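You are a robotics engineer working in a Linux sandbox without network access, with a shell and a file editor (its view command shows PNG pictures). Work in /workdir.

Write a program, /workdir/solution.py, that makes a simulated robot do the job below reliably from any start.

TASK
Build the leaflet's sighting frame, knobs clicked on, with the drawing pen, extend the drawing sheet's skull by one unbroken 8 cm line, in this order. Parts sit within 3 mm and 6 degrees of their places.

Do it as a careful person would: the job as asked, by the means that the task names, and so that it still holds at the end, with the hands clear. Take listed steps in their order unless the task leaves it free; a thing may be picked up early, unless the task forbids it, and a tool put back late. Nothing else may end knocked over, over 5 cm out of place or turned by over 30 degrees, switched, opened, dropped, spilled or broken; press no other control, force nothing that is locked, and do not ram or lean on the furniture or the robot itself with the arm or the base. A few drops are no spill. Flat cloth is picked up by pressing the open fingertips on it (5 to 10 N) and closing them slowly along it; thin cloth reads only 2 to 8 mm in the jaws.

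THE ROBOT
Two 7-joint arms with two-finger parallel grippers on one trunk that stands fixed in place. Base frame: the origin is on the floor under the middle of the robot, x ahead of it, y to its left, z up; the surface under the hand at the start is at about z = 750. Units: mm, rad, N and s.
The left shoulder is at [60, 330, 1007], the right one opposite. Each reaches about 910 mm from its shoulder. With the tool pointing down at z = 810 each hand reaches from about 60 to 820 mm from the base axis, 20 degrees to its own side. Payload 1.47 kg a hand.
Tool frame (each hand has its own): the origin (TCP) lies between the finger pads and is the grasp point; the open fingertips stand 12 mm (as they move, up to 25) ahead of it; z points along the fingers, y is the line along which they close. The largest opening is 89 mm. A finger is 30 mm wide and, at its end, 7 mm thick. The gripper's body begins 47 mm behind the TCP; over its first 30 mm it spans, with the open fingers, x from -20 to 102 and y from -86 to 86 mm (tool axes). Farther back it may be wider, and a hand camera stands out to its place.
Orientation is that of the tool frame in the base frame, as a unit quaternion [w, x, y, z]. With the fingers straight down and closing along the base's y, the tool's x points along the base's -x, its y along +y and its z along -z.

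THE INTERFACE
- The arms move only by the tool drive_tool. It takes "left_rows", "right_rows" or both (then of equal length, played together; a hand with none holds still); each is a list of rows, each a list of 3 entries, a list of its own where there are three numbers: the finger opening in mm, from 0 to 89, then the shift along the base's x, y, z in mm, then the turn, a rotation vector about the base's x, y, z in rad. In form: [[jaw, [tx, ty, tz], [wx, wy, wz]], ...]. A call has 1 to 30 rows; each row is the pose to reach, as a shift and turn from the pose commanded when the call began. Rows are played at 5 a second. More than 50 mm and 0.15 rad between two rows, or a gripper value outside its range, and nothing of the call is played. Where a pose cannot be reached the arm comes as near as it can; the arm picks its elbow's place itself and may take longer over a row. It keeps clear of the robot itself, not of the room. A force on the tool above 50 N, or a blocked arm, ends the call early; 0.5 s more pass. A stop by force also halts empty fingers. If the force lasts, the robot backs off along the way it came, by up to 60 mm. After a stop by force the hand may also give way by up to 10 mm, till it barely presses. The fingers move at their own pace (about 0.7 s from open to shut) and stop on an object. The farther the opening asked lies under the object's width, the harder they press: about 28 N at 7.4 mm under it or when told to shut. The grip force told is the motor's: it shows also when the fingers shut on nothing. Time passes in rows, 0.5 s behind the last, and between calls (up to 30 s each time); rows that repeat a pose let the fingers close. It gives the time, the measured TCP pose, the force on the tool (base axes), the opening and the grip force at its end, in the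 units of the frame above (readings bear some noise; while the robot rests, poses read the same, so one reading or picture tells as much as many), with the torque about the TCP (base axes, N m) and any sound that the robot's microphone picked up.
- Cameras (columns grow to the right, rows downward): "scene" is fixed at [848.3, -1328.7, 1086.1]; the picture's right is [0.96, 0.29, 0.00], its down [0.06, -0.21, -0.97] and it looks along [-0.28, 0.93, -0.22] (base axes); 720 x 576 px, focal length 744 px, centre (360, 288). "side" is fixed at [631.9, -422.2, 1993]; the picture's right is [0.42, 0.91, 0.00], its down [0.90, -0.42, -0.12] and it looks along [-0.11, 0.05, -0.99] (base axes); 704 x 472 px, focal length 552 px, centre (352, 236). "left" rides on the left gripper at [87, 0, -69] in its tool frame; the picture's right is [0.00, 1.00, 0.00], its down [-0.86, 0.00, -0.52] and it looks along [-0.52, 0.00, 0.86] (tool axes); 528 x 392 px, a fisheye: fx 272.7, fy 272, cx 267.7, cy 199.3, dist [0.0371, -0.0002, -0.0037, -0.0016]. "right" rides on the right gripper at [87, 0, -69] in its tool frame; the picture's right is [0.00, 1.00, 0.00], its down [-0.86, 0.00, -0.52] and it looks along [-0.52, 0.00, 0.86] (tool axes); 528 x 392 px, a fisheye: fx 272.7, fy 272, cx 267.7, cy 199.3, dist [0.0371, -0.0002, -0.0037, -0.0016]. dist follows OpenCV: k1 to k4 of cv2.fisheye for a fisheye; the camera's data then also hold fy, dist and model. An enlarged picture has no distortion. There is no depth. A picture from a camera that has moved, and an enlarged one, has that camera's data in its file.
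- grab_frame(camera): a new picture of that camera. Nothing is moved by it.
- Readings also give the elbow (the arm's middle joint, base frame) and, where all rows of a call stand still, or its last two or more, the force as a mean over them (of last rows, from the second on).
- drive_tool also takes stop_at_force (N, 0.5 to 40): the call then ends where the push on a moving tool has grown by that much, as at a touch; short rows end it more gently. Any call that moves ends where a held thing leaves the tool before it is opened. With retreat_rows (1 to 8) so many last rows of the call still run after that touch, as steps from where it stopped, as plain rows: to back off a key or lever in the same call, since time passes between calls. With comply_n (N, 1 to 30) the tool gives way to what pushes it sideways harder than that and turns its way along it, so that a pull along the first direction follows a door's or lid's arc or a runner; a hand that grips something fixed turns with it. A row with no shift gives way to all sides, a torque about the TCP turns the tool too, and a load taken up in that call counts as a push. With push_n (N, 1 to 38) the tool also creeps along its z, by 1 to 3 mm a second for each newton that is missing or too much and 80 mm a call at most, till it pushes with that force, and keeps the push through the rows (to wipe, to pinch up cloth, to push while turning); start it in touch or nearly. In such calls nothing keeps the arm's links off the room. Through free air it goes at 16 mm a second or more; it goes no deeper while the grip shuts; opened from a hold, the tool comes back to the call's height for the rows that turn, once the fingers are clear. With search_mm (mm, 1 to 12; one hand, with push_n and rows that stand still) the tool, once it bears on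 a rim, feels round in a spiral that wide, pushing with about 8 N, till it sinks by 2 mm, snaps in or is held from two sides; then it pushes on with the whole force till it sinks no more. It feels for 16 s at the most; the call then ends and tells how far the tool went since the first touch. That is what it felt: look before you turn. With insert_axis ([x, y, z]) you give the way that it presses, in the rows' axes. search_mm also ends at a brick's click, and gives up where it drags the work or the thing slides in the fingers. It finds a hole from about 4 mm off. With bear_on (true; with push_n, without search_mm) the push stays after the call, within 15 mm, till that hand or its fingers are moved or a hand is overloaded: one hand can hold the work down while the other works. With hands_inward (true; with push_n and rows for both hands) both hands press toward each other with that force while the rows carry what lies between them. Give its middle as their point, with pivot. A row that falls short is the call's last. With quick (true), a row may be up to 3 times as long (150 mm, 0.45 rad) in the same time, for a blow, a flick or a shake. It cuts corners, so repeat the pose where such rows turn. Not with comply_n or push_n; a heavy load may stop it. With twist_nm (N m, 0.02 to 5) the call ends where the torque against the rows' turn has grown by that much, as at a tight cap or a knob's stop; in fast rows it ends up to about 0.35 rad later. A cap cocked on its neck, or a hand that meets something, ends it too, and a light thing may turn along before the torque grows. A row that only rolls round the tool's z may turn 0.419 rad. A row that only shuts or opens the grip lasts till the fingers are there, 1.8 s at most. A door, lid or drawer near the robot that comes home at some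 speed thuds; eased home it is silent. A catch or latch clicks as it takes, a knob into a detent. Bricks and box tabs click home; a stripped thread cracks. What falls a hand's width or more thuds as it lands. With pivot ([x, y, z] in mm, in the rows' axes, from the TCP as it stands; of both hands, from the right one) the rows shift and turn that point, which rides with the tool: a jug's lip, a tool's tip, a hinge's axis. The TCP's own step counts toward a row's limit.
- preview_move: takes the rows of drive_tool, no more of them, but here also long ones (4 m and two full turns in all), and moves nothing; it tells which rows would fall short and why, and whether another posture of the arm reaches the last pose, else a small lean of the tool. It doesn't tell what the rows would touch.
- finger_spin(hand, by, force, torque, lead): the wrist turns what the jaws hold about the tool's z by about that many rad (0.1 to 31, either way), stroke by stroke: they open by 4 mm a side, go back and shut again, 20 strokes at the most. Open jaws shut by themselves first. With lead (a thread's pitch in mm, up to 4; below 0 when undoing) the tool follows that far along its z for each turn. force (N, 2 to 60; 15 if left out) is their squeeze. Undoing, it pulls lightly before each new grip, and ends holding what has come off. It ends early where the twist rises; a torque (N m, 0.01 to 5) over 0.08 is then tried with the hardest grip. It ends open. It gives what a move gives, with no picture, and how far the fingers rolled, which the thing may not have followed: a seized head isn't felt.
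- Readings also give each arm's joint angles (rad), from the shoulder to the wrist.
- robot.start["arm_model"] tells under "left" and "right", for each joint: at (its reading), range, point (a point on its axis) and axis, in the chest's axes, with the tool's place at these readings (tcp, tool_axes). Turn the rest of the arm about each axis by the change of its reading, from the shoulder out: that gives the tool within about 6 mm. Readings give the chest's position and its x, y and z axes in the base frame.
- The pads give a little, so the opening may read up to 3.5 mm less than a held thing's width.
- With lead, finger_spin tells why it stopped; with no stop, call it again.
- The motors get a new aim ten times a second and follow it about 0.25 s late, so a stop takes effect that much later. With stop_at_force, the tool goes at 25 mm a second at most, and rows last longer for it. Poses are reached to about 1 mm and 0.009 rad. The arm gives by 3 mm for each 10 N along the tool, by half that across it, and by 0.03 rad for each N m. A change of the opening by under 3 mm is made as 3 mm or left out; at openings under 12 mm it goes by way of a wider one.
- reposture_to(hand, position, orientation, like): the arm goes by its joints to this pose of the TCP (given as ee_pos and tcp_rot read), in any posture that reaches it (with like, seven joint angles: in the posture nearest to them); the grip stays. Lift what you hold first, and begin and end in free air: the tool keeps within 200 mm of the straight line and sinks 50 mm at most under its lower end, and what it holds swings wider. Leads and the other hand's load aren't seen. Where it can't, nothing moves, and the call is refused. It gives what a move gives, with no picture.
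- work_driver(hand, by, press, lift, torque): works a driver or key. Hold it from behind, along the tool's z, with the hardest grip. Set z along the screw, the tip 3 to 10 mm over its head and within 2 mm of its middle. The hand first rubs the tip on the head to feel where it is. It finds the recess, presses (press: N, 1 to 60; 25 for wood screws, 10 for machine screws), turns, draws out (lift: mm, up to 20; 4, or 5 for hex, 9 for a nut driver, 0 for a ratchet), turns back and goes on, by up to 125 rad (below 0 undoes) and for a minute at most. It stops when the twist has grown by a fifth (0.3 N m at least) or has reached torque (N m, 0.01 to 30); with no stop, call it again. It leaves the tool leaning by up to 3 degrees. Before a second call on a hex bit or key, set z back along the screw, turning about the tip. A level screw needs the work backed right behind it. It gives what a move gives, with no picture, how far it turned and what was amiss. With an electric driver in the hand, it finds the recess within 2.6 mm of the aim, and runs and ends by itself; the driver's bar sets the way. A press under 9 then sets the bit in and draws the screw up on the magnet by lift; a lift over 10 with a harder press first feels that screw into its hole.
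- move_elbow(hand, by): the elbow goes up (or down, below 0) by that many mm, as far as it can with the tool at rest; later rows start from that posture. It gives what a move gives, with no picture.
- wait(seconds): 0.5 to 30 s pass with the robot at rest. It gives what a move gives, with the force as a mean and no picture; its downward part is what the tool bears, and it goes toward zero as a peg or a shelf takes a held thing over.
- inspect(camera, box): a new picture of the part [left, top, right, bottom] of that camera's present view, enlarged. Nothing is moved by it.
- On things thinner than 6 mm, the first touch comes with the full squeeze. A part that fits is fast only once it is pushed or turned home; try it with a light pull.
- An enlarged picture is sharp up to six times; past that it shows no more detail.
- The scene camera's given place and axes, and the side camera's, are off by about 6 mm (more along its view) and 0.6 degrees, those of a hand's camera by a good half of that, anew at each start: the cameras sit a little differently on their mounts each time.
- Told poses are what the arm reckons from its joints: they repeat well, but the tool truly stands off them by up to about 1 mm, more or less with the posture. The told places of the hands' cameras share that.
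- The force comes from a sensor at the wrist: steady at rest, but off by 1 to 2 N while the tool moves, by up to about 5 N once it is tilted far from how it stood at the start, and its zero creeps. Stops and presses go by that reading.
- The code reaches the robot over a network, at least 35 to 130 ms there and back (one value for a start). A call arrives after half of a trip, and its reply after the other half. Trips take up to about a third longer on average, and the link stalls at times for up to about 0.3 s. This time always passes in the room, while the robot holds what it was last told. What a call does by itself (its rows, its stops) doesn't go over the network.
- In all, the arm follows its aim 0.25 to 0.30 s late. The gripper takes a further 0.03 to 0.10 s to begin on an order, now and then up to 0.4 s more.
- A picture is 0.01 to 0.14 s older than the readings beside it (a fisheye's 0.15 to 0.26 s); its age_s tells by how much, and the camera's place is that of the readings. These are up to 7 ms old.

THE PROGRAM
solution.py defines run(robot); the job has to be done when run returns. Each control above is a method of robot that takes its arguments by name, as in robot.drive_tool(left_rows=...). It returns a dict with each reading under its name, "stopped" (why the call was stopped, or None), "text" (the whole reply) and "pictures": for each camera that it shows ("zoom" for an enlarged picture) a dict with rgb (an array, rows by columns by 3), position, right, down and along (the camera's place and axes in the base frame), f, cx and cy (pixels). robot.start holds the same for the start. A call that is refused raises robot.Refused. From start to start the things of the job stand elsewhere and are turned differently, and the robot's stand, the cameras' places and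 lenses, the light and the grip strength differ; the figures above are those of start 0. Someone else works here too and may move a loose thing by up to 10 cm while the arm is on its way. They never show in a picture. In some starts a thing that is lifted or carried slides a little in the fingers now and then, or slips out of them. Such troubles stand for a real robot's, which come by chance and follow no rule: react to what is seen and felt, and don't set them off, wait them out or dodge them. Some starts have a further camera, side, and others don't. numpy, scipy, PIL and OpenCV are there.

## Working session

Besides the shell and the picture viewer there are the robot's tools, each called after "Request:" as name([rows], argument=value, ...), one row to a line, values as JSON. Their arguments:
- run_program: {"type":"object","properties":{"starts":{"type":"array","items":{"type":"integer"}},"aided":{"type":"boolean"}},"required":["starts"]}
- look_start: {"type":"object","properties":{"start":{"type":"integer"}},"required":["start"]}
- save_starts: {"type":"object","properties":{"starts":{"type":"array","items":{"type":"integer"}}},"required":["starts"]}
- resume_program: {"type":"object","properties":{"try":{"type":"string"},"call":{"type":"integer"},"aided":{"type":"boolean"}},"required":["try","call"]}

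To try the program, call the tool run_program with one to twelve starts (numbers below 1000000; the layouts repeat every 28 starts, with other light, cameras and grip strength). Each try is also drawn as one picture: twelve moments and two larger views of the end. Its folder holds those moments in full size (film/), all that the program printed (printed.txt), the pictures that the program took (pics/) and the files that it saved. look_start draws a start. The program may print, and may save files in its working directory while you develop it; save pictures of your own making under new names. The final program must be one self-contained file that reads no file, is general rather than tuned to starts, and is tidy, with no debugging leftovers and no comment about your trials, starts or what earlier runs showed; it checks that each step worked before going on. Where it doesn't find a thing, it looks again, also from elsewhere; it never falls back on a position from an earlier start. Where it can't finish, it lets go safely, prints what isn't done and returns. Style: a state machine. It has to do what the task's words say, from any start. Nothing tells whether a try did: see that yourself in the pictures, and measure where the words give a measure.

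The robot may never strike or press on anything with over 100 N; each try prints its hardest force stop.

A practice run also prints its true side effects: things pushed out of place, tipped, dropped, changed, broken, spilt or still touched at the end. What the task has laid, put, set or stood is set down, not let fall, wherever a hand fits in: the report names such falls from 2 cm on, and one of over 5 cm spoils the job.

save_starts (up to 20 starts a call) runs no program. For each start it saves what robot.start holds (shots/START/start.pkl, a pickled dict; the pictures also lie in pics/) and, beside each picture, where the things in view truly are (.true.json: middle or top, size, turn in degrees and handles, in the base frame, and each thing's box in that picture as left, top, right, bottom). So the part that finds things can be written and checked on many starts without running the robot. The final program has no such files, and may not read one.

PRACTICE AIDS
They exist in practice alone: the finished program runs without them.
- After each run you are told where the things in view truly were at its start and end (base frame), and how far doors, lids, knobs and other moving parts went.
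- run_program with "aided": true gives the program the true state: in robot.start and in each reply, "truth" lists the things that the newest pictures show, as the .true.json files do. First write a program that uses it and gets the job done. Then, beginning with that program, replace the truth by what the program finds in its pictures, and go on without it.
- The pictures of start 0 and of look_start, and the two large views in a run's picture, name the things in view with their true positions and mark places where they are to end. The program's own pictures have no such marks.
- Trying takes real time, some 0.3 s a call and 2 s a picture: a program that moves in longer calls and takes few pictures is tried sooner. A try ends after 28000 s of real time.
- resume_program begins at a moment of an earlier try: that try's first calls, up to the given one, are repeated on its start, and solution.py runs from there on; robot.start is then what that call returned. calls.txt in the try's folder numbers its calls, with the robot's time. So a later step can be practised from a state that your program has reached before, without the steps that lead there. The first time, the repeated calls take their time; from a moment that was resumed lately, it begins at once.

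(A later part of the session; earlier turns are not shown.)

```bash
cd /workdir && cat src/a_geometry.py src/d_parts.py src/b_solids.py
```

```text
"""Builds the leaflet's sighting frame, then extends the skull sketch with the drawing pen.

Units are mm, rad, N and s.  A pose is a 4 x 4 matrix in the base frame unless its name or
comment says otherwise.  Everything is found with the two hand cameras: coarsely by colour and
pattern on a rectified view of the table, then finely by fitting the edges of the parts' shapes.
"""
import time
from contextlib import suppress
from dataclasses import dataclass, replace
from functools import cached_property
from itertools import product

import cv2
import numpy as np
from scipy.ndimage import gaussian_filter1d
from scipy.spatial.transform import Rotation

UP = np.array([0.0, 0.0, 1.0])


class Trouble(Exception):
    """A step did not work out."""


class Blocked(Trouble):
    """There is no free way for a hand; it has not moved."""


# ---------------------------------------------------------------------------- poses

def pose(shift=(0, 0, 0), turn=(0, 0, 0)):
    T = np.eye(4)
    T[:3, :3] = Rotation.from_rotvec(turn).as_matrix()
    T[:3, 3] = shift
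    return T


def flat(x, y, z, yaw=0.0):
    return pose((x, y, z), (0, 0, yaw))


def inverse(T):
    return np.linalg.inv(T)


def apply(T, points):
    return np.asarray(points, float) @ T[:3, :3].T + T[:3, 3]


def shifted(T, by):
    T = T.copy()
    T[:3, 3] += by
    return T


def raised(T, dz):
    return shifted(T, UP * dz)


def backed(T, distance):
    return T @ pose((0, 0, -distance))


def at_height(T, z):
    return raised(T, z - T[2, 3])


def turn_between(A, B):
    """The rotation vector, in base axes, that takes A's orientation to B's."""
    return Rotation.from_matrix(B[:3, :3] @ A[:3, :3].T).as_rotvec()


def yaw_of(T):
    return np.arctan2(T[1, 0], T[0, 0])


def levelled(T, z):
    return flat(*T[:2, 3], z, yaw_of(T))


def lean_of(T):
    return np.arccos(np.clip(T[2, 2], -1, 1))


def norm(v):
    return np.linalg.norm(v, axis=-1)


def unit(v):
    v = np.asarray(v, float)
    return v / np.maximum(norm(v), 1e-9)[..., None]


def wrap(angle, period=2 * np.pi):
    return (angle + period / 2) % period - period / 2


def hand_down(point, yaw=0.0, pitch=0.0, roll=0.0):
    """A tool pose whose fingers point down, with the camera looking toward `yaw`.

    A positive pitch leans the hand away from its camera's side, which lifts the camera.
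    """
    return flat(*point, yaw) @ pose(turn=(roll, 0, 0)) @ pose(turn=(0, np.pi + pitch, 0))


# ---------------------------------------------------------------------------- the kit
# Each thing's frame has its origin in the middle of its underside.

TABLE_Z, TABLE_FRONT = 750.0, 270.0      # the front edge is no farther out than this
SHEET_Z = TABLE_Z + 0.3
POST_X, POST_Y, ROD_Y = 80.0, 48.0, -52.0
BEECH, BRASS, RED, STEEL = (180, 138, 93), (135, 102, 35), (180, 62, 53), (66, 63, 62)
GLASS, GREEN = (90, 88, 82), (50, 58, 47)


def plate_shape(half_x, half_y, height):
    return Shape().box((-half_x, -half_y, 0), (half_x, half_y, height), spacing=4)


def base_shape():
    shape = plate_shape(99.8, 74.8, 22)
    corners = 9.4 * np.array([(1, 1, 0), (-1, 1, 0), (-1, -1, 0), (1, -1, 0)])
    for x in (-POST_X, POST_X):
        middle = np.array([x, POST_Y, 22])
        for a, b in zip(corners, np.roll(corners, 1, axis=0)):
            shape.line(middle + a, middle + b, [UP], dark=-unit(a + b), spacing=1.2)
    return shape.hole((0, ROD_Y, 22), 5.3)


def leaflet_shape():
    shape = Shape()
    for x in (-210, 210):
        shape.line((x, -96, 2), (x, 96, 2), spacing=5).line((x, -96, 2), (x, 38, 265), spacing=5)
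    return shape.line((-210, -96, 2), (210, -96, 2), spacing=8).line((-210, 38, 265), (210, 38, 265), spacing=8)


def post_shape():
    """Two flanges with a groove between them on either side, flared at the top, and a pin."""
    shape = Shape().box((-9, -9, 0), (9, 9, 142.4), axes=(2,), spacing=4)
    for sx, sy in ((1, 1), (1, -1), (-1, 1), (-1, -1)):
        front, side = (sx, 0, 0), (0, sy, 0)
        for a, b, faces, spacing in (((9, 9, 0), (9, 2.4, 0), [front], 0.7), ((9, 9, 0), (0, 9, 0), [side], 0.9),
                                     ((9, 2.4, 0), (9, 2.4, 130), [front], 8),
                                     ((9, 9, 142.4), (0, 9, 142.4), [UP], 1.2),
                                     ((9, 3.8, 142.4), (0, 3.8, 142.4), [UP], 1.2),
                                     ((9, 9, 142.4), (9, 3.8, 142.4), [UP], 1)):
            shape.line(np.multiply(a, (sx, sy, 1)), np.multiply(b, (sx, sy, 1)), faces, spacing=spacing)
    return shape.turned((4, 143), (4, 159.8), (2.2, 163.7), (0, 163.7))


def bottom_rail_shape():
    shape = Shape().box((-69.7, -6.9, 0.3), (69.7, 6.9, 19.2), spacing=3)
    return shape.box((-75, -2, 1.3), (-70, 2, 18.7), spacing=1).box((70, -2, 1.3), (75, 2, 18.7), spacing=1)


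def pane_shape():
    """A clear plate with a grid of dark bars in it."""
    shape = Shape().box((-74.7, -2, 0), (74.7, 2, 104), spacing=6)
    shape.boxes = []
    for x in np.arange(-65, 66, 26):
        shape.dark_bar((x - 0.5, -2.1, 0), (x + 0.5, 2.1, 104), 2, 8)
        shape.dark_bar((x - 0.5, -2.1, 103.9), (x + 0.5, 2.1, 104), 1, 0.8)
    for z in np.arange(13, 92, 26):
        shape.dark_bar((-70, -2.1, z - 0.5), (70, 2.1, z + 0.5), 0, 8)
    return shape


def pane_top_shape():
    """What is clear to see of the pane edge on: its top, with the ends of the bars."""
    shape = Shape().box((-74.6, -2, 102.9), (74.6, 2, 103), axes=(0, 1), spacing=4)
    for x in np.arange(-65, 66, 26):
        shape.dark_bar((x - 0.5, -2.1, 103.9), (x + 0.5, 2.1, 104), 1, 0.6)
    return shape


def top_rail_shape():
    shape = Shape().box((-94.8, -9.9, 0), (94.8, 9.9, 10), spacing=3)
    return shape.hole((-POST_X, 0, 10), 4.75).hole((POST_X, 0, 10), 4.75)


def knob_shape():
    shape = Shape(vivid=True).hole((0, 0, 0), 4.4, -UP)
    return shape.turned((0, 0), (7, 0), (7, 3), (9.5, 7), (10, 12), (8.5, 17), (4, 20), (0, 20))


def rod_shape():
    return Shape().turned((0, 0), (3.6, 0), (5, 1.6), (5, 71.4), (3.6, 73), (0, 73))


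def sleeve_shape():
    shape = Shape().turned((0, 0), (8.9, 0), (8.9, 39.3), (8.2, 40), (0, 40))
    return shape.hole((0, 0, 40), 5.9).hole((0, 0, 0), 5.9, -UP)


def peep_shape():
    shape = Shape().turned((0, 0), (8.95, 0), (8.95, 19), (6.3, 21.5)).hole((0, 0, 0), 5.7, -UP)
    out = circle(60)[:, [0, 2, 1]]
    out = out[out[:, 2] > -0.8]
    for side in (-1, 1):
        shape._mark((0, 2 * side, 34) + 14.5 * out, np.cross((0, 1, 0), out), [(0, side, 0), out])
        shape.hole((0, 2 * side, 34), 4.4, np.array([0, side, 0]))
    return shape.block((-10, -2, 22), (10, 2, 44)).block((-14, -2, 28), (14, 2, 38))


def pen_shape():
    """The pen as if it stood on its tip, with the cap on its back end."""
    return Shape().turned((0, 0), (0.4, 0), (2.1, 5.5), (3.8, 13.5), (5.1, 31.5), (5.8, 60), (5.95, 102),
                          (6.4, 102.2), (6.55, 144.5), (5, 146.5), (0, 146.5))


@dataclass(eq=False)
class Thing:
    name: str
    shape: Shape
    solids: list
    pose: np.ndarray = None
    colour: tuple = None

    def lattice(self, steps):
        """Points in each of its solids, at these shares of their half edges."""
        return np.concatenate([apply(box, list(product(steps, repeat=3))) for box in self.solids])


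@dataclass(eq=False)
class Part(Thing):
    width: float = 0.0              # between the jaws while it stands
    grips: list = ()                # tool poses in its frame while it stands, the best first
    turns: int = 2                  # in how many turns about z it looks the same
    flips: bool = False             # whether it looks the same upside down
    rests: list = ()                # how it is turned when it lies on a level top
    leans: list = ()                # and when it stands or is propped up
    rights: float = 0.0             # from how many degrees of tilt it rights itself
    holds: list = ()                # where on its long axis it can be taken while it lies
    slot: tuple = ()                # where it comes on the board
    seat: tuple = ()                # where it goes on the base
    entry: float = 0.0              # how far over its seat it first meets the frame
    mates: list = ()                # the parts that guide it there
    fall: float = 0.0               # how far over its seat the hand has to let go
    peek: float = 0.0               # how far to its side the hand goes to see it
    in_jaws: Shape = None           # what the holding hand sees of it, if less than its shape
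    tint: tuple = None              # for parts that may stand beside the board
    last_seen: np.ndarray = None    # where to look first while its pose is unknown
    done: bool = False

    @property
    def height(self):
        return max(box[2, 3] + box[2, 2] for box in self.solids)

    @property
    def middle(self):
        return UP * self.height / 2

    @property
    def size(self):
        """How far it reaches from its middle."""
        return max(norm(np.abs(box[:3, 3] - self.middle) + np.diag(box)[:3]) for box in self.solids)


ROUND = 16
STANDING = np.eye(4)


def tipped(tilts, spin=0.0):
    """A part spun about its z axis, then tipped over by each of the tilts, in degrees."""
    return [pose(turn=(0, np.radians(tilt), 0)) @ pose(turn=UP * np.radians(spin)) for tilt in tilts]


def rolled(rolls, slope=0.0):
    """A part rolled about its x axis by each of the angles, with that axis sloping; in degrees."""
    return [pose(turn=(0, np.radians(slope), 0)) @ pose(turn=(np.radians(roll), 0, 0)) for roll in rolls]


def grips_at(z, yaws=(0.0,), pitches=(0.0, 0.25, -0.25, 0.45), x=0.0):
    return [hand_down((x, 0, z), yaw, pitch) for pitch in pitches for yaw in yaws]


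def knob_grips():
    """The bulb sits just behind the fingertips; in tight places, near a corner of the pads."""
    ways = ((0, 0, 8), (0, 8, 8), (0, -8, 8), (0.3, -8, 6.3), (-0.3, 8, 6.3), (0.55, -10, 6.3), (-0.55, 10, 6.3))
    return [hand_down((0, 0, 11), 0.0, pitch) @ pose((-aside, 0, behind - fingertip(20)))
            for pitch, aside, behind in ways]


def kit():
    """The frame's parts in the leaflet's order."""
    posts = [Part('post', post_shape(), [upright(9, 9, 142), upright(4, 4, 164)], colour=BEECH, width=18,
                  grips=grips_at(125, (0.0, np.pi / 2)), rests=[*tipped((90,)), *tipped((90,), 90)],
                  leans=[*tipped((0, 20, 50, 78, 102, 130, 160)), *tipped((78, 102), 90)],
                  holds=[(0, 0, z) for z in (100, 70, 130, 40)], slot=(x, 80, 4), seat=(side * POST_X, POST_Y, 4),
                  entry=18) for x, side in ((130, -1), (55, 1))]
    rail = dict(colour=BEECH, flips=True, rests=rolled((90, 0)), mates=posts,
                leans=[*rolled((45,)), *(T for slope in (12, 35, 60) for T in rolled((0, 90), slope))])
    bottom_rail = Part('bottom rail', bottom_rail_shape(), [upright(75, 7, 19.5)], width=14,
                       grips=[hand_down((-42, 0, 36), 0.0, 0.27)], holds=[(x, 0, 10) for x in (0, 25, -25, 50, -50)],
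                       slot=(-90, -55, 18), seat=(0, POST_Y, 22), entry=146, fall=10, **rail)
    pane = Part('grid pane', pane_shape(), [upright(75, 2, 104)], colour=GLASS, width=4, grips=grips_at(102, x=15),
                flips=True, leans=[*rolled((90, 76, 58, 38, 18, 0)), *rolled((90, 0), 12), *rolled((0,), 90)],
                holds=[(15, 0, 92), (50, 0, 92), (-50, 0, 92), (63, 0, 52), (-63, 0, 52)], slot=(-85, 80, 4),
                seat=(0, POST_Y, 42), entry=126, mates=posts, peek=50, in_jaws=pane_top_shape())
    top_rail = Part('top rail', top_rail_shape(), [upright(95, 10, 10)], width=20,
                    grips=[*grips_at(24), hand_down((0, 0, 26.5))], holds=[(x, 0, 5) for x in (0, 25, -25, 55, -55)],
                    slot=(-80, 10, 25), seat=(0, POST_Y, 146), entry=22, **rail)
    knobs = [Part('knob', knob_shape(), [upright(10, 10, 20)], colour=BRASS, width=20, grips=knob_grips(), turns=ROUND,
                  rests=tipped((84,)), leans=tipped((0, 107, 146, 180)), rights=18, holds=[(0, 0, 11)], slot=(x, -60, 18),
                  seat=(post.seat[0], POST_Y, 156), entry=12, mates=[post], tint=(-0.7, 1.7, -1.0))
             for x, post in zip((80, 140), posts)]
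    rod = Part('sight rod', rod_shape(), [upright(5, 5, 73)], colour=BRASS, width=10, grips=grips_at(70), turns=ROUND,
               flips=True, rests=tipped((90,)), leans=tipped((0, 20, 45, 70)), holds=[(0, 0, z) for z in (52, 36, 66)],
               slot=(70, 15, 4), seat=(0, ROD_Y, 4), entry=18)
    sleeve = Part('sight sleeve', sleeve_shape(), [upright(9, 9, 40)], colour=RED, width=18, grips=grips_at(42),
                  turns=ROUND, flips=True, rests=tipped((90,)), leans=tipped((0, 30, 60)),
                  holds=[(0, 0, z) for z in (28, 20, 36)], slot=(135, 15, 18), seat=(0, ROD_Y, 22), entry=55,
                  mates=[rod], tint=(1.0, -1.7, 0.7))
    peep = Part('peep sight', peep_shape(), [upright(9, 9, 20), solid((-15, -2, 21), (15, 2, 48))], colour=STEEL,
                width=4, grips=grips_at(50), rests=tipped((102,), 90), leans=[*tipped((0, 70, 135), 90), *tipped((80,))],
                holds=[(0, 0, 8), (0, 0, 2)], slot=(20, -75, 18), seat=(0, ROD_Y, 62), entry=15, mates=[rod])
    return [*posts, bottom_rail, pane, top_rail, *knobs, rod, sleeve, peep]


def drawing_pen():
    return Part('drawing pen', pen_shape(), [upright(6, 6, 146)], colour=GREEN, turns=ROUND, rests=tipped((90,)),
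                leans=tipped((78, 102)), holds=[(0, 0, 84)])


def board_solids():
    """The board, with the pegs and supports that its parts come on."""
    pegs = [flat(x, y, 18) @ upright(4, 4, 11) for x, y in ((80, -60), (140, -60), (135, 15), (20, -75))]
    return [upright(180, 115, 18), *pegs, *(flat(x, 10, 18) @ upright(4, 18, 7) for x in (-125, -35))]


# ---------------------------------------------------------------------------- clearance
# A solid is a box given as a 4 x 4 matrix: its three half edges, then its middle.

FAR = 60.0


def solid(low, high):
    low, high = np.array(low, float), np.array(high, float)
    return pose((low + high) / 2) @ np.diag([*np.abs(high - low) / 2, 1])


def upright(half_x, half_y, height):
    return solid((-half_x, -half_y, 0), (half_x, half_y, height))


def beam(a, b, half_thick, half_wide):
    """A box from point a to point b, whose width lies level."""
    a, b = np.array(a, float), np.array(b, float)
    side = unit(np.cross(b - a, UP) + 1e-6)
    T = pose((a + b) / 2)
    T[:3, :3] = np.column_stack([(b - a) / 2, half_wide * side, half_thick * unit(np.cross(b - a, side))])
    return T


def gaps(moving, fixed):
    """For each fixed solid, a lower bound of its distance from the moving ones, FAR at most."""
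    moving, fixed = np.reshape(moving, (-1, 4, 4))[:, :3], np.reshape(fixed, (-1, 4, 4))[:, :3]
    between = moving[:, None, :, 3] - fixed[None, :, :, 3]
    spans = np.abs(moving[:, None, :, :3]).sum(-1) + np.abs(fixed[None, :, :, :3]).sum(-1)
    i, j = np.nonzero(np.all(np.abs(between) < spans + FAR, axis=-1))
    a, b = moving[i, :, :3].transpose(0, 2, 1), fixed[j, :, :3].transpose(0, 2, 1)
    axes = unit(np.concatenate([a, b, np.cross(a[:, :, None], b[:, None]).reshape(-1, 9, 3)], 1))
    reach = np.abs(axes @ np.concatenate([a, b], 1).transpose(0, 2, 1)).sum(-1)
    apart = np.abs(axes @ between[i, j, :, None])[..., 0] - reach
    found = np.full(len(fixed), FAR)
    np.minimum.at(found, j, apart.max(1, initial=-FAR))
    return found


def hand_solids(opening):
    """The gripper, its camera and the last joint in the tool frame."""
    h, tip = opening / 2, fingertip(opening)
    found = [solid((-20, -50, -77), (29, 50, -47)), solid((-37, -50, -152), (37, 50, -77)),
             solid((-56, -17, -119), (-33, 17, -82)), solid((-50, -50, -260), (50, 50, -152)),
             beam((80.5, 0, -89), (102, 0, -77), 12.5, 14), beam((36, 0, -122), (82, 0, -92), 7, 14)]
    for side in (-1, 1):
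        found += [solid((-16, side * h, tip - 40), (16, side * (h + 7.5), tip)),
                  solid((-12, side * h, tip - 40), (12, side * (h + 16), tip - 8)),
                  solid((-19, side * h, -80), (19, side * max(60, h + 42), tip - 37))]
    return np.array(found)
```

```bash
cd /workdir && cat src/c_fit.py src/b_shapes.py
```

```text
# ---------------------------------------------------------------------------- pictures

def camera_pose(picture):
    T = np.eye(4)
    axes = np.column_stack([picture['right'], picture['down'], picture['along']])
    T[:3, :3] = Rotation.from_matrix(axes).as_matrix()
    T[:3, 3] = picture['position']
    return T


def likeness(rgb, colour):
    """How well pixels match a colour, from 0 to 1; their brightness counts for less than their hue."""
    apart = np.log((rgb + 10) / np.add(colour, 10, dtype=np.float32))
    brighter = apart.mean(-1, keepdims=True)
    return np.exp(-0.5 * ((norm(apart - brighter) / 0.18) ** 2 + (brighter[..., 0] / 0.6) ** 2))


class Shot:
    """A picture with the pose of its camera, and of the hand and jaws that it rides on."""

    def __init__(self, picture, camera, tool, opening):
        self.picture, self.camera, self.tool, self.opening = picture, camera, tool, opening
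        self.rgb = np.asarray(picture['rgb'], np.float32)
        self.size = np.array(self.rgb.shape[1::-1])
        self.eye = camera[:3, 3]

    @cached_property
    def smooth(self):
        return cv2.GaussianBlur(self.rgb, (0, 0), 0.7)

    @cached_property
    def hues(self):
        """The picture with its shadows and highlights toned down."""
        logs = np.log(self.smooth + 10)
        return 100 * (logs - 0.8 * logs.mean(2, keepdims=True))

    def scale(self, T):
        """How many pixels a millimetre takes at the pose T."""
        return self.picture['f'] / norm(T[:3, 3] - self.eye)

    def project(self, points):
        lens = self.picture
        d = (np.asarray(points, float) - self.eye) @ self.camera[:3, :3]
        if lens.get('model') == 'fisheye':
            radius = np.maximum(norm(d[..., :2]), 1e-9)
            angle = np.arctan2(radius, d[..., 2])
            scale = angle * np.polyval([*lens['dist'][::-1], 1], angle ** 2) / radius
        else:
            scale = 1 / np.maximum(d[..., 2], 1e-3)
        focal = [lens['f'], lens.get('fy', lens['f'])]
        return d[..., :2] * scale[..., None] * focal + [lens['cx'] - 0.5, lens['cy'] - 0.5]

    def inside(self, pixels, margin=2):
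        return np.all((pixels >= margin) & (pixels <= self.size - 1 - margin), axis=-1)

    def sample(self, pixels, image=None):
        grid = pixels.reshape(-1, pixels.shape[-2], 2).astype(np.float32)
        found = cv2.remap(self.rgb if image is None else image, grid[..., 0], grid[..., 1],
                          cv2.INTER_LINEAR, borderMode=cv2.BORDER_REPLICATE)
        return found.reshape(*pixels.shape[:-1], -1)

    def sees_pixels(self, pixels):
        """Which pixels are in the picture and show something other than the hand."""
        mask = np.ones(self.rgb.shape[:2], np.float32)
        for low, high in finger_blocks(self.opening).boxes:
            corners = np.stack(np.meshgrid(*np.linspace(low, high, 4).T), -1).reshape(-1, 3)
            outline = np.clip(self.project(apply(self.tool, corners)), -9999, 9999).astype(np.int32)
            cv2.fillConvexPoly(mask, cv2.convexHull(outline), 0)
        return self.inside(pixels) & (self.sample(pixels, mask)[..., 0] > 0.99)

    def sees(self, points, others=()):
        """Which points are in the picture and hidden neither by the hand nor by `others`."""
        seen = self.inside(self.project(points))
        for T, shape in [(self.tool, finger_blocks(self.opening)), *others]:
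            back = inverse(T)
            seen &= ~shape.hides(apply(back, points), apply(back, self.eye))
        return seen


# ---------------------------------------------------------------------------- edge fitting

class EdgeProfiles:
    """Brightness steps across a shape's expected edges, in a set of pictures."""

    SMOOTH = 1.0         # px
    WEAKEST = 1.6        # grey levels per px

    def __init__(self, views, T, frame, spread, others):
        rows = [self._locate(shot, shape, T, frame, others) for shot, shape in views]
        self.count = sum(len(row[0]) for row in rows)
        self.in_view = np.mean([row[4] for row in rows])
        if self.count < 8:
            return
        self.slope = np.vstack([row[3] for row in rows])
        self.half = int(np.clip(3 * np.percentile(norm(self.slope * spread), 90), 8, 130))
        steps = np.vstack([self._steps(shot, shot.hues if shape.vivid and shot.scale(T) < 2.5 else shot.smooth, *row[:3])
                           for (shot, shape), row in zip(views, rows) if len(row[0])])
        self._find_peaks(steps)

    @staticmethod
    def _locate(shot, shape, T, frame, others):
        """Pixels, normals, polarity and pose derivative of the edge points in view, and their share."""
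        points, along, dark = shape.edges(apply(inverse(T), shot.eye))
        points, along, dark = apply(T, points), along @ T[:3, :3].T, dark @ T[:3, :3].T
        pixels = shot.project(points)
        tangent = shot.project(points + 0.05 * along) - pixels
        scale = shot.picture['f'] / norm(points - shot.eye)
        seen = shot.inside(pixels, 6) if shape.on_hand else shot.sees(points, others)
        keep = seen & (norm(tangent) > 0.01 * scale)
        points, pixels, dark = points[keep], pixels[keep], dark[keep]
        normal = unit(tangent[keep]) @ [[0, 1], [-1, 0]]

        def across(step):
            return np.sum((shot.project(points + 0.01 * step) - pixels) * normal, axis=1) * 100

        axes = frame[:3, :3].T
        slope = [across(axis) for axis in axes]
        slope += [100 * across(np.cross(axis, points - frame[:3, 3]) / 100) for axis in axes]
        return pixels, normal, np.sign(across(dark)), np.column_stack(slope), seen.mean()

    def _steps(self, shot, image, pixels, normal, polarity):
        offsets = np.arange(-self.half, self.half + 1)
        line = pixels[:, None] + normal[:, None] * offsets[:, None]
        tangent = (normal @ [[0, -1], [1, 0]])[:, None]
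        colours = np.mean([shot.sample(line + k * tangent, image) for k in (-3, -1.5, 0, 1.5, 3)], 0)
        change = gaussian_filter1d(colours, self.SMOOTH, axis=1, order=1)
        steps = norm(change) / np.sqrt(3)
        steps[change.sum(2) * polarity[:, None] > 0] = 0
        return steps * shot.inside(line)

    def _find_peaks(self, steps):
        """For every place on every profile: where the nearest step is, and how clear."""
        left, mid, right = steps[:, :-2], steps[:, 1:-1], steps[:, 2:]
        rival = cv2.dilate(steps.astype(np.float32), np.ones((1, 9)))[:, 1:-1]
        peak = (mid > left) & (mid >= right) & (mid > self.WEAKEST) & (mid > 0.5 * rival)
        index = np.arange(mid.shape[1])
        exact = index + 0.5 * (left - right) / np.minimum(left - 2 * mid + right, -1e-6)
        before = np.maximum.accumulate(np.where(peak, index, -999), axis=1)
        after = np.minimum.accumulate(np.where(peak, index, 999)[:, ::-1], axis=1)[:, ::-1]
        nearest = np.where(index - before < after - index, before, after)
        none = np.abs(nearest) == 999
        nearest[none] = 0
        self.offset = np.take_along_axis(exact, nearest, 1) - (self.half - 1)
        height = np.take_along_axis(mid, nearest, 1)
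        self.clarity = np.where(none, 0, height / (height + 2.0))

    def match(self, moves, width):
        """Target offsets and their weights, for each of several trial moves of the shape."""
        expected = moves @ self.slope.T
        column = np.clip(np.rint(expected).astype(int) + self.half - 1, 0, 2 * self.half - 2)
        row = np.arange(self.count)
        target = self.offset[row, column]
        return target, self.clarity[row, column] * np.exp(-0.5 * ((target - expected) / width) ** 2)

    def solve(self, spread, prior, so_far):
        """The best move within `spread`, and its support from 0 to 1."""
        def merit(moves, width):
            support = self.match(moves, width)[1].mean(1)
            return support - 0.004 * np.sum(((moves + so_far) / prior) ** 2, axis=1)

        moves = np.random.default_rng(0).normal(size=(2500, 6)) * spread * 1.2
        moves[0] = 0
        width = max(2.0, self.half / 16)
        moves = moves[np.r_[0, np.argsort(-merit(moves, width))[:40]]]
        trust = min(1.0, 60 / self.count)
        for width in np.geomspace(1.5 * width, 1.2, 12):
            target, weight = self.match(moves, width)
            weight *= trust * 2 / width ** 2
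            system = np.einsum('mn,ni,nj->mij', weight, self.slope, self.slope, optimize=True)
            system += np.diag(prior ** -2.0)
            pull = (weight * target) @ self.slope - so_far / prior ** 2
            moves = np.linalg.solve(system, pull[..., None])[..., 0]
        best = np.argmax(merit(moves, 1.5))
        support = self.match(moves[best:best + 1], 1.5)[1].mean()
        return moves[best], support


@dataclass
class Fit:
    pose: np.ndarray
    support: float
    in_view: float
    tone: float = 1.0               # how well the colour matches

    @property
    def evidence(self):
        """The support, discounted where much of the shape is hidden or its colour is wrong."""
        return self.support * min(1.0, self.in_view / 0.7) * min(1.0, 0.3 + self.tone)


def fit_shape(views, guess, prior, frame=None, others=()):
    """Fit a shape's pose to pictures of it.

    `views` lists (shot, shape).  `prior` is how far the guess may be off along and about the axes
    of `frame` (the guess's own by default).  `others` lists (pose, shape) of things in the way.
    """
    frame = guess if frame is None else frame
    prior = np.maximum(np.asarray(prior, float), 1e-5)
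    total, found = np.zeros(6), Fit(guess, 0.0, 0.0)
    for share in (1.0, 0.25, 0.05):
        profiles = EdgeProfiles(views, found.pose, frame, prior * share, others)
        if profiles.count < 8:
            return Fit(guess, 0.0, 0.0)
        move, support = profiles.solve(prior * share, prior, total)
        total += move
        found = Fit(frame @ pose(move[:3], move[3:]) @ inverse(frame) @ found.pose, support, profiles.in_view)
    return found


# ---------------------------------------------------------------------------- shapes

class Shape:
    """The edges that a thing shows to a camera, and the solids that hide what is behind it."""

    SPACING = 2.0

    def __init__(self, on_hand=False, vivid=False):
        self.on_hand = on_hand
        self.vivid = vivid          # whether, from afar, it stands out by its hue rather than its brightness
        self.marks, self.cones, self.boxes, self.drums = [], [], [], []

    def _mark(self, points, along, faces, dark=0.0, sharp=True):
        """Edge points between two faces; unless sharp, they show only as part of the outline."""
        columns = (points, along, dark, faces[0], faces[-1], sharp)
        self.marks.append(np.stack([np.broadcast_to(c, points.shape) for c in columns], 1))
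        return self

    def line(self, a, b, faces=(0.0,), dark=0.0, spacing=SPACING):
        """A straight edge; `dark` points to its darker side where that is known."""
        a, b = np.array(a, float), np.array(b, float)
        n = max(2, int(norm(b - a) / spacing))
        return self._mark(a + (b - a) * ((np.arange(n) + 0.5) / n)[:, None], unit(b - a), faces, dark)

    def hole(self, centre, radius, face=UP):
        """The rim of a round hole in a face."""
        out = np.roll(circle(max(16, int(5 * radius))), 1 + np.abs(face).argmax(), axis=1)
        return self._mark(centre + radius * out, np.cross(face, out), [face], -out)

    def block(self, low, high):
        self.boxes.append((low, high))
        return self

    def box(self, low, high, axes=(0, 1, 2), spacing=SPACING):
        """A block with its edges along the given axes."""
        corners, eye = np.array([low, high], float), np.eye(3)
        for k in axes:
            i, j = (k + 1) % 3, (k + 2) % 3
            for si, sj in ((0, 0), (0, 1), (1, 0), (1, 1)):
                ends = corners.copy()
                ends[:, i], ends[:, j] = corners[si, i], corners[sj, j]
                self.line(*ends, [eye[i] * (2 * si - 1), eye[j] * (2 * sj - 1)], spacing=spacing)
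        return self.block(low, high)

    def dark_bar(self, low, high, axis, spacing):
        """The outline of a dark bar along an axis, too thin to hide anything."""
        bar = Shape().box(low, high, (axis,), spacing)
        for marks in bar.marks:
            faces = marks[0, 3:5]
            self._mark(marks[:, 0], marks[:, 1], faces, -faces.sum(0), sharp=False)
        return self

    def turned(self, *profile):
        """A body turned about z, from its (radius, height) corners going up the outside."""
        corners = np.array(profile, float)
        normals = unit(np.diff(corners, axis=0) @ [[0, -1], [1, 0]])
        for (radius, z), pair in zip(corners[1:], zip(normals, normals[1:])):
            out = circle(max(16, int(5 * radius)))
            self._mark(radius * out + z * UP, np.cross(UP, out), [n[0] * out + n[1] * UP for n in pair],
                       sharp=pair[0] @ pair[1] < 0.75)
        for a, b, normal in zip(corners, corners[1:], normals):
            if normal[0] > 0.05:
                self.cones.append((a, b, normal))
                cuts = np.linspace(a, b, 2 + int(abs(a[0] - b[0])))
                self.drums += [(min(p[0], q[0]), p[1], q[1]) for p, q in zip(cuts, cuts[1:])]
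        return self

    @property
    def points(self):
        return np.concatenate(self.marks)[:, 0]

    def edges(self, eye):
        """Points, directions and dark sides of the edges visible from `eye`."""
        marks = np.concatenate(self.marks)
        facing = np.einsum('nfi,ni->nf', marks[:, 3:5], unit(eye - marks[:, 0]))
        shown = (facing.max(1) > 0.02) & ((marks[:, 5, 0] > 0) | (facing.min(1) < 0))
        found = [marks[shown | ~marks[:, 3].any(1), :3]]
        for a, b, normal in self.cones:
            cosine = (a[0] - normal[1] / normal[0] * (eye[2] - a[1])) / max(norm(eye[:2]), 1e-6)
            n = max(1, int(norm(b - a) / self.SPACING * 1.5))
            for side in (-1, 1) if abs(cosine) < 1 else ():
                angle = np.arctan2(eye[1], eye[0]) + side * np.arccos(cosine)
                axes = np.array([[np.cos(angle), np.sin(angle), 0], UP])
                points = (a + (b - a) * ((np.arange(n) + 0.5) / n)[:, None]) @ axes
                found.append(np.stack([points, 0 * points + unit(b - a) @ axes, 0 * points], 1))
        found = np.concatenate(found)
        found = found[~self.hides(found[:, 0], eye, slack=0.3)]
        return found[:, 0], found[:, 1], found[:, 2]

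    def hides(self, points, eye, slack=0.0):
        """Which points have one of the solids, shrunk by `slack`, between them and the eye."""
        ray = eye - points
        ray = np.where(np.abs(ray) < 1e-9, 1e-9, ray)
        points = points + slack * unit(ray)
        hidden = np.zeros(points.shape[:-1], bool)
        for low, high in np.array(self.boxes, float):
            a, b = (low + slack - points) / ray, (high - slack - points) / ray
            enter, leave = np.minimum(a, b).max(-1), np.maximum(a, b).min(-1)
            hidden |= (enter < leave) & (leave > 0) & (enter < 1)
        spot, level = points[..., :2], ray[..., :2]
        nearest = -np.sum(spot * level, -1) / np.sum(level ** 2, -1)
        for radius, z0, z1 in self.drums:
            a, b = (z0 - points[..., 2]) / ray[..., 2], (z1 - points[..., 2]) / ray[..., 2]
            first, last = np.maximum(np.minimum(a, b), 0), np.minimum(np.maximum(a, b), 1)
            gap = norm(spot + np.clip(nearest, first, last)[..., None] * level)
            hidden |= (first < last) & (gap < radius - slack)
        return hidden


def circle(count):
    angle = np.linspace(0, 2 * np.pi, count, endpoint=False)
    return np.column_stack([np.cos(angle), np.sin(angle), 0 * angle])


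def fingertip(opening):
    """How far the fingertips stand ahead of the TCP; they swing on 55 mm links."""
    return np.sqrt(55 ** 2 - (opening / 2 - 9) ** 2) - 30.1


def finger_outline(opening):
    """The fingers' outline as the hand camera sees it, in the tool frame."""
    shape, h, tip = Shape(on_hand=True), opening / 2, fingertip(opening) - 1
    for a, b, dark in (((-14.6, h, tip - 30), (-14.6, h, tip - 4), (0, 1, 0)),
                       ((-12, h, tip), (11, h, tip), (0, 0, -1)),
                       ((16, h + 6.93, tip - 14), (16, h + 6.93, tip - 4), (0, -1, 0)),
                       ((16, h + 2.5, tip - 1.2), (16, h + 6, tip - 1.2), (0, 0, -1))):
        for side in ((1, 1, 1), (1, -1, 1)):
            shape.line(np.multiply(a, side), np.multiply(b, side), dark=np.multiply(dark, side),
                       spacing=0.8)
    return shape


def finger_blocks(opening):
    """The fingers, their links and the palm in the tool frame, a little enlarged."""
    shape, h, tip = Shape(), opening / 2, fingertip(opening)
    for side in (-1, 1):
        for x, y0, y1, z1 in ((17.5, h - 0.8, h + 8, tip + 1), (12, h, h + 16, tip - 8),
                              (17, h + 5, h + 48, tip - 36), (17, 7, 60, -40)):
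            ys = sorted((side * y0, side * y1))
            shape.block((-x, ys[0], -80), (x, ys[1], z1))
    return shape.block((-30, -55, -150), (33, 55, -44))
```

```bash
cd /workdir && cat src/e_search.py src/g_bench.py
```

```text
# ---------------------------------------------------------------------------- coarse search

class TopView:
    """A picture laid out on level planes round a point of the table."""

    def __init__(self, shot, centre, reach, cell):
        self.shot, self.cell = shot, cell
        self.half = int(reach / cell) + 1
        steps = np.arange(-self.half, self.half + 1) * cell
        self.grid = np.stack(np.meshgrid(centre[0] + steps, centre[1] + steps), -1)

    def colours(self, z):
        """The colours on the plane at height z, and where it is in view."""
        points = np.dstack([self.grid, np.full(self.grid.shape[:2], z)])
        pixels = self.shot.project(points)
        return self.shot.sample(pixels), self.shot.sees_pixels(pixels)


class OutlineSearch(TopView):
    """Slides a thing's outline, and its colour if it has one, over a picture, up to `reach` from a point."""

    DIRECTIONS = 12

    def __init__(self, shot, thing, centre, reach, cell):
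        super().__init__(shot, centre, reach + 1.3 * max(norm(thing.shape.points)) + 8 * cell, cell)
        self.thing, self.centre, self.steps = thing, centre, int(reach / cell)
        self.core = thing.lattice((-0.45, 0.45)) if thing.colour else np.zeros((0, 3))
        self.planes = {}

    def plane(self, z):
        """For each direction, how clearly the colour changes that way and not across it; last, its likeness."""
        if z not in self.planes:
            colours, seen = self.colours(z)
            logs = cv2.GaussianBlur(np.log(colours + 10), (0, 0), 1.2)
            dx, dy = (np.gradient(logs, axis=k) for k in (1, 0))
            xx, xy, yy = (dx * dx).sum(2), (dx * dy).sum(2), (dy * dy).sum(2)
            change = np.array([np.sqrt(np.abs(x * x * xx + 2 * x * y * xy + y * y * yy))
                               for x, y, _ in circle(2 * self.DIRECTIONS)[:self.DIRECTIONS].tolist()])
            change = np.maximum(change - np.roll(change, self.DIRECTIONS // 2, axis=0), 0)
            layers = [*change / (change + 0.05), likeness(colours, self.thing.colour or STEEL)]
            self.planes[z] = np.where(seen, layers, np.float32(0.2))
        return self.planes[z]

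    def scores(self, T, rows, columns):
        """How well the picture shows the thing when its pose T is shifted by these many cells."""
        eye = self.shot.eye - self.cell * np.array([columns.mean(), rows.mean(), 0])
        points, along, _ = self.thing.shape.edges(apply(inverse(T), eye))
        pick = slice(None, None, max(1, len(points) // 60))
        across = np.cross(along[pick] @ T[:3, :3].T, apply(T, points[pick]) - eye)
        layers = np.rint(np.arctan2(across[:, 1], across[:, 0]) / np.pi * self.DIRECTIONS).astype(int)
        layers = [*layers % self.DIRECTIONS, *[-1] * len(self.core)]
        points = apply(T, np.vstack([points[pick], self.core]))
        ray, levels = points - eye, np.round(points[:, 2] / 4) * 4
        spots = points + ray * ((levels - points[:, 2]) / ray[:, 2])[:, None]
        firsts = np.rint((spots - self.centre)[:, :2] / self.cell).astype(int) + self.half + (columns[0], rows[0])
        cuts = [self.plane(z)[k, j:j + len(rows), i:i + len(columns)] for z, k, (i, j) in zip(levels, layers, firsts)]
        outline, core = cuts[:len(across)], cuts[len(across):]
        match = sum(outline, np.zeros((len(rows), len(columns)))) / max(1, len(outline))
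        return match * (np.sqrt(sum(core) / len(core)) if core else 1)

    def best(self, rest, yaws, count, tiles=1):
        """The best poses, with their scores, for a shape that rests as in `rest` on the centre's level.

        A tall shape looks different across the picture and needs more than one tile.
        """
        poses = [flat(*self.centre, yaw) @ rest for yaw in yaws]
        bands = np.array_split(np.arange(-self.steps, self.steps + 1), tiles)
        scores = np.array([np.block([[self.scores(T, rows, columns) for columns in bands] for rows in bands])
                           for T in poses])
        top = scores.max(0)
        peaks = np.argwhere(top == cv2.dilate(top, np.ones((9, 9))))
        return [(top[j, i], shifted(poses[scores[:, j, i].argmax()], [*(np.array([i, j]) - self.steps) * self.cell, 0]))
                for j, i in peaks[np.argsort(-top[tuple(peaks.T)])[:count]]]


def search_colour(shot, tint, size, around, reach, count=4):
    """Points near `around`, at its height, where a spot under `size` wide stands out in a tint.

    `tint` weighs the logarithms of red, green and blue.
    """
    view = TopView(shot, around, reach, 1.5)
    colours, seen = view.colours(around[2])
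    spot = cv2.GaussianBlur(np.log(colours + 10) @ np.float32(tint), (0, 0), 2.5)
    r = int(size / 2 / view.cell)
    spot = seen * (spot - cv2.dilate(spot, cv2.circle(np.zeros((2 * r + 1,) * 2, np.uint8), (r, r), r, 1)))
    peaks = np.argwhere((spot == cv2.dilate(spot, np.ones((r, r)))) & (spot > 0.18))
    peaks = peaks[np.argsort(-spot[tuple(peaks.T)])[:count]]
    return [np.r_[view.grid[j, i], around[2]] for j, i in peaks]


class InkView(TopView):
    """A top view of the drawing sheet: where there is paper, and how dark the lines on it are."""

    def __init__(self, shot, centre, reach, others):
        super().__init__(shot, centre, reach, 0.4)
        colours, seen = self.colours(SHEET_Z)
        coarse = np.dstack([self.grid, np.full(seen.shape, SHEET_Z)])[::4, ::4]
        free = cv2.resize(shot.sees(coarse, others).astype(np.uint8), seen.shape, interpolation=cv2.INTER_NEAREST)
        seen = cv2.erode(free & seen, disc(15), borderValue=0) > 0
        blank = cv2.medianBlur(colours.astype(np.uint8), 31).astype(np.float32)
        grey = blank.mean(2)
        white = (blank[..., 0] < 1.4 * blank[..., 2]) & (grey > 0.5 * np.percentile(grey, 95))
        self.paper = seen & (cv2.erode(white.astype(np.uint8), disc(15)) > 0)
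        self.no_paper = seen & ~self.paper
        self.ink = self.paper * (1 - cv2.GaussianBlur(colours.mean(2), (0, 0), 1.0) / np.maximum(grey, 1))

    def at(self, image, points):
        """The values of one of the view's images at points of the sheet; 0 outside the view."""
        cells = ((points[..., :2] - self.grid[0, 0]) / self.cell).astype(np.float32)
        return cv2.remap(image.astype(np.float32), cells, None, cv2.INTER_LINEAR)

    def sketch(self):
        """The points of the largest drawing in view."""
        grain = np.median(np.abs(self.ink[self.paper])) if self.paper.any() else 0
        labels = cv2.connectedComponents((self.ink > max(0.03, 6 * grain)).astype(np.uint8))[1]
        lines = ((np.bincount(labels.ravel()) > 25)[labels] & (labels > 0)).astype(np.uint8)
        labels = cv2.connectedComponents(cv2.dilate(lines, disc(15)))[1] * lines
        sizes = np.bincount(labels[labels > 0], minlength=2)
        points = self.grid[labels == max(1, sizes.argmax())]
        return np.column_stack([points, np.full(len(points), SHEET_Z)])

    def shows_all(self, sketch):
        """Whether there is paper in view all round a sketch, so that none of it can be hidden."""
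        return len(sketch) > 500 and self.at(self.paper, sketch[::10, None] + 5 * circle(8)).min() > 0.5

    def shows_line(self, start, end):
        """Whether the ink runs without a gap between two points; None if too much is hidden."""
        band = strip(start, end, 7, 5)
        in_view = self.at(self.paper, band).min(1) > 0.5
        return bool(np.all(self.at(self.ink, band).max(1)[in_view] > 0.1)) if in_view.mean() > 0.9 else None


def strip(start, end, spare, half_width):
    """A grid of points along a line, row by row across it, but for `spare` mm at either end."""
    along = unit(end - start)
    middle = start + np.arange(spare, norm(end - start) - spare, 0.3)[:, None] * along
    return middle[:, None] + np.arange(-half_width, half_width, 0.2)[:, None] * np.cross(UP, along)


def loose_end(sketch):
    """The point where a stroke of a sketch ends in the open, and its heading there."""
    def openness(point):
        near = (sketch - point)[norm(sketch - point) < 18, :2]
        return norm(near.mean(0)) - 3 * np.sqrt(np.linalg.eigvalsh(np.cov(near.T, bias=True))[0])

    end = max(sketch[::2], key=openness)
    return end, unit(end - sketch[norm(sketch - end) < 12].mean(0))


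def disc(radius):
    return cv2.getStructuringElement(cv2.MORPH_ELLIPSE, (2 * radius + 1,) * 2)


# ---------------------------------------------------------------------------- the bench

class Bench:
    """Where everything on the table is believed to be."""

    def __init__(self):
        self.table = Thing('table', None, [upright(1500, 1500, 30)], flat(0, 0, TABLE_Z - 30))
        self.shoulders = Thing('shoulders', None, [flat(60, y, 0) @ upright(70, 70, 330) for y in (-330, 330)],
                               flat(0, 0, TABLE_Z))
        self.board = Thing('board', plate_shape(180, 115, 18), board_solids())
        self.base = Thing('base', base_shape(), [upright(100, 75, 22)])
        self.leaflet = Thing('leaflet', leaflet_shape(), [
            upright(210, 97, 3), beam((0, -96, 0), (0, 40, 268), 16, 212), solid((-160, -40, 0), (160, 97, 200))])
        self.helper = Thing('helping hand', None, [])
        self.pen = drawing_pen()
        self.parts = [*kit(), self.pen]

    def things(self, *but):
        fixtures = self.table, self.shoulders, self.board, self.base, self.leaflet, self.helper
        return [thing for thing in (*fixtures, *self.parts) if thing.pose is not None and thing not in but]

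    def obstacles(self, *but):
        return np.array([thing.pose @ box for thing in self.things(*but) for box in thing.solids])

    def screens(self, *but):
        """The things that may hide something from a camera."""
        return [(thing.pose, thing.shape) for thing in self.things(*but) if thing.shape]

    def covers(self, plate, point):
        return np.all(np.abs(apply(inverse(plate.pose), point)[:2]) < np.diag(plate.solids[0])[:2])

    def level(self, point):
        """The height of the table, board or base at a point."""
        return TABLE_Z + max([0, *(2 * plate.solids[0][2, 2] for plate in (self.board, self.base)
                                   if self.covers(plate, point))])

    def move(self, plate, T):
        """Note where a large thing is, together with the parts that are on it."""
        for part in self.parts:
            if part.pose is not None and plate.pose is not None and self.covers(plate, part.pose[:3, 3]):
                part.pose = T @ inverse(plate.pose) @ part.pose
        plate.pose = T

    def seat(self, part):
        return self.base.pose @ pose(part.seat)

    def known_places(self, part):
        """The poses that a part has in its place on the board, and on its way down to its seat."""
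        heights = np.arange(0, part.entry + 10, 12)
        return [self.board.pose @ pose(part.slot), *(raised(self.seat(part), dz) for dz in heights)] if part.slot else []

    def free_spots(self, part, near):
        """Points of the bare table, well apart and with room round them, the roomiest and nearest first."""
        others, found = self.obstacles(part, self.table), []
        spots = [np.array([x, y, TABLE_Z]) for x in TABLE_FRONT + np.arange(60, 241, 30) for y in range(-420, 501, 40)]
        rooms = [(spot, gaps(pose(spot) @ upright(part.size, part.size, 150), others).min()) for spot in spots]
        for spot, room in sorted(rooms, key=lambda pair: norm(pair[0] - near[:3, 3]) - 8 * pair[1]):
            if room > 15 and all(norm(spot - other) > 100 for other in found):
                found.append(spot)
        return found


def corners(thing, T=None):
    return apply(thing.pose if T is None else T, thing.lattice((-1, 1)))


def pivot(part, T):
    """A level frame in the middle of a part that is in the pose T."""
    return pose(apply(T, part.middle))


def both_ends(part, T):
    """A part's pose, and its pose upside down if that looks the same; a round one is spun so that y lies level."""
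    poses = [T, T @ pose(2 * part.middle, (np.pi, 0, 0))][:1 + part.flips]
    return [P @ pose(turn=UP * np.arctan2(-P[2, 1], -P[2, 0]) * (part.turns == ROUND)) for P in poses]


def is_near(part, T, distance):
    """Whether a part is in the pose T, give or take its symmetry, `distance` and 5 degrees."""
    apart = min((inverse(T) @ P for P in both_ends(part, part.pose)), key=lean_of)
    twist = 0 if part.turns == ROUND else wrap(yaw_of(apart), 2 * np.pi / part.turns)
    offset = (apply(apart, part.middle) - part.middle) * (1, 1, 0.75)
    return norm(offset) < distance and max(lean_of(apart), abs(twist)) < np.radians(5)


def slid_poses(part, tool, T):
    """Where a part that was held in the pose T may have slid and swung to, with how far that is."""
    closing, pads = tool[:3, 1], apply(tool, (0, 0, 12))
    down = closing * closing[2] - UP
    torque = np.cross(apply(T, part.middle) - pads, down) @ closing
    swings = np.sign(torque) * np.array([0, 0.06, 0.12, 0.2, 0.28, 0.36, 0.45] if abs(torque) > 8 else [0])
    return [(shifted(pose(pads, swing * closing) @ shifted(T, -pads), slide * down), slide + 40 * abs(swing))
            for swing in swings for slide in (0, 5, 10, 15, 20)]


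SEARCH_REACH = 150.0


def set_on(part, T, point):
    """A part, turned as in the pose T, with its middle over a point and its underside level with it."""
    return shifted(T, point - [*apply(T, part.middle)[:2], apply(T, part.shape.points)[:, 2].min()])


def outline_guesses(shot, part, spot, reach, bench):
    """Poses round a spot of the table in which a picture may show a part, the likeliest first."""
    cell = min(1.5, (reach + part.size) / 60)
    search, found = OutlineSearch(shot, part, spot + 9 * UP, reach, cell), []
    for rest in (*part.rests, *part.leans):
        rest = set_on(part, rest, 0 * UP)
        tiles = 1 if corners(part, rest)[:, 2].max() * reach < 5000 else 3
        step = 7 if part.turns == ROUND and abs(rest[2, 2]) > 0.99 else min(0.3, 5 / part.size)
        for score, T in search.best(rest, np.arange(0, 2 * np.pi, step), 3, tiles):
            ray = apply(T, part.middle) - shot.eye
            floors = {bench.level(apply(T, part.middle)), min(map(bench.level, corners(part, T)))}
            found += [(score, shifted(T, ray / ray[2] * (floor - TABLE_Z - 9))) for floor in floors]
    return [T for _, T in sorted(found, key=lambda guess: -guess[0])]


def fit_loose(shots, part, T, bench):
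    """Fit a part that may rest anyhow, from a guess that is least sure along the first picture's view."""
    middle = apply(T, part.middle)
    frame = pose(middle, np.pi * unit(UP + unit(shots[0].eye - middle)))
    others = bench.screens(bench.board, bench.base)
    fit = fit_shape([(shot, part.shape) for shot in shots], T, ANYHOW, frame, others)
    core = apply(fit.pose, part.lattice((-0.5, 0, 0.5)))
    seen = [likeness(shot.sample(shot.project(core)[None])[0], part.colour)[shot.sees(core, others)] for shot in shots]
    fit.tone = np.concatenate([[0], *seen]).mean()
    return fit


def guess_poses(shots, part, spot, reach, bench, hints):
    """The poses, round a spot of the table or near one of the hints, in which two pictures best show a part."""
    fits = [fit_loose(order, part, T, bench) for order in (shots, shots[::-1])
            for T in outline_guesses(order[0], part, spot, reach, bench)[:20]]
    fits = [fit for fit in fits if gaps(pivot(part, fit.pose) @ upright(1, 1, 1), bench.obstacles()).min() > 0]
    fits += [fit_loose(shots, part, T, bench) for T in hints]
    distinct = []
    for fit in sorted(fits, key=lambda fit: -fit.evidence):
        if all(norm(apply(fit.pose, part.middle) - apply(other.pose, part.middle)) > 15 for other in distinct):
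            distinct.append(fit)
    return distinct


def settled(part, T, bench):
    """A fitted pose, right way up; where it is about to stand or lie on a top, made to do just that."""
    T = min(both_ends(part, T), key=lean_of)
    middle = apply(T, part.middle)
    if lean_of(T) < max(2 / part.size, np.radians(part.rights + 1)):
        T = flat(*middle - part.middle, yaw_of(T))
    lowest = min(apply(T, part.shape.points), key=lambda point: point[2] - bench.level(point))
    gap = lowest[2] - bench.level(lowest)
    return raised(T, -gap) if abs(gap) < 2.5 else T


def square(centre, half):
    return centre + half * np.array([(1, 1, 0), (1, -1, 0), (-1, 1, 0), (-1, -1, 0)])


def best_fit(shots, shape, guesses, prior, others=()):
    fits = [fit_shape([(shot, shape) for shot in shots], T, prior, others=others) for T in guesses]
    return max(fits, key=lambda fit: fit.support)
```

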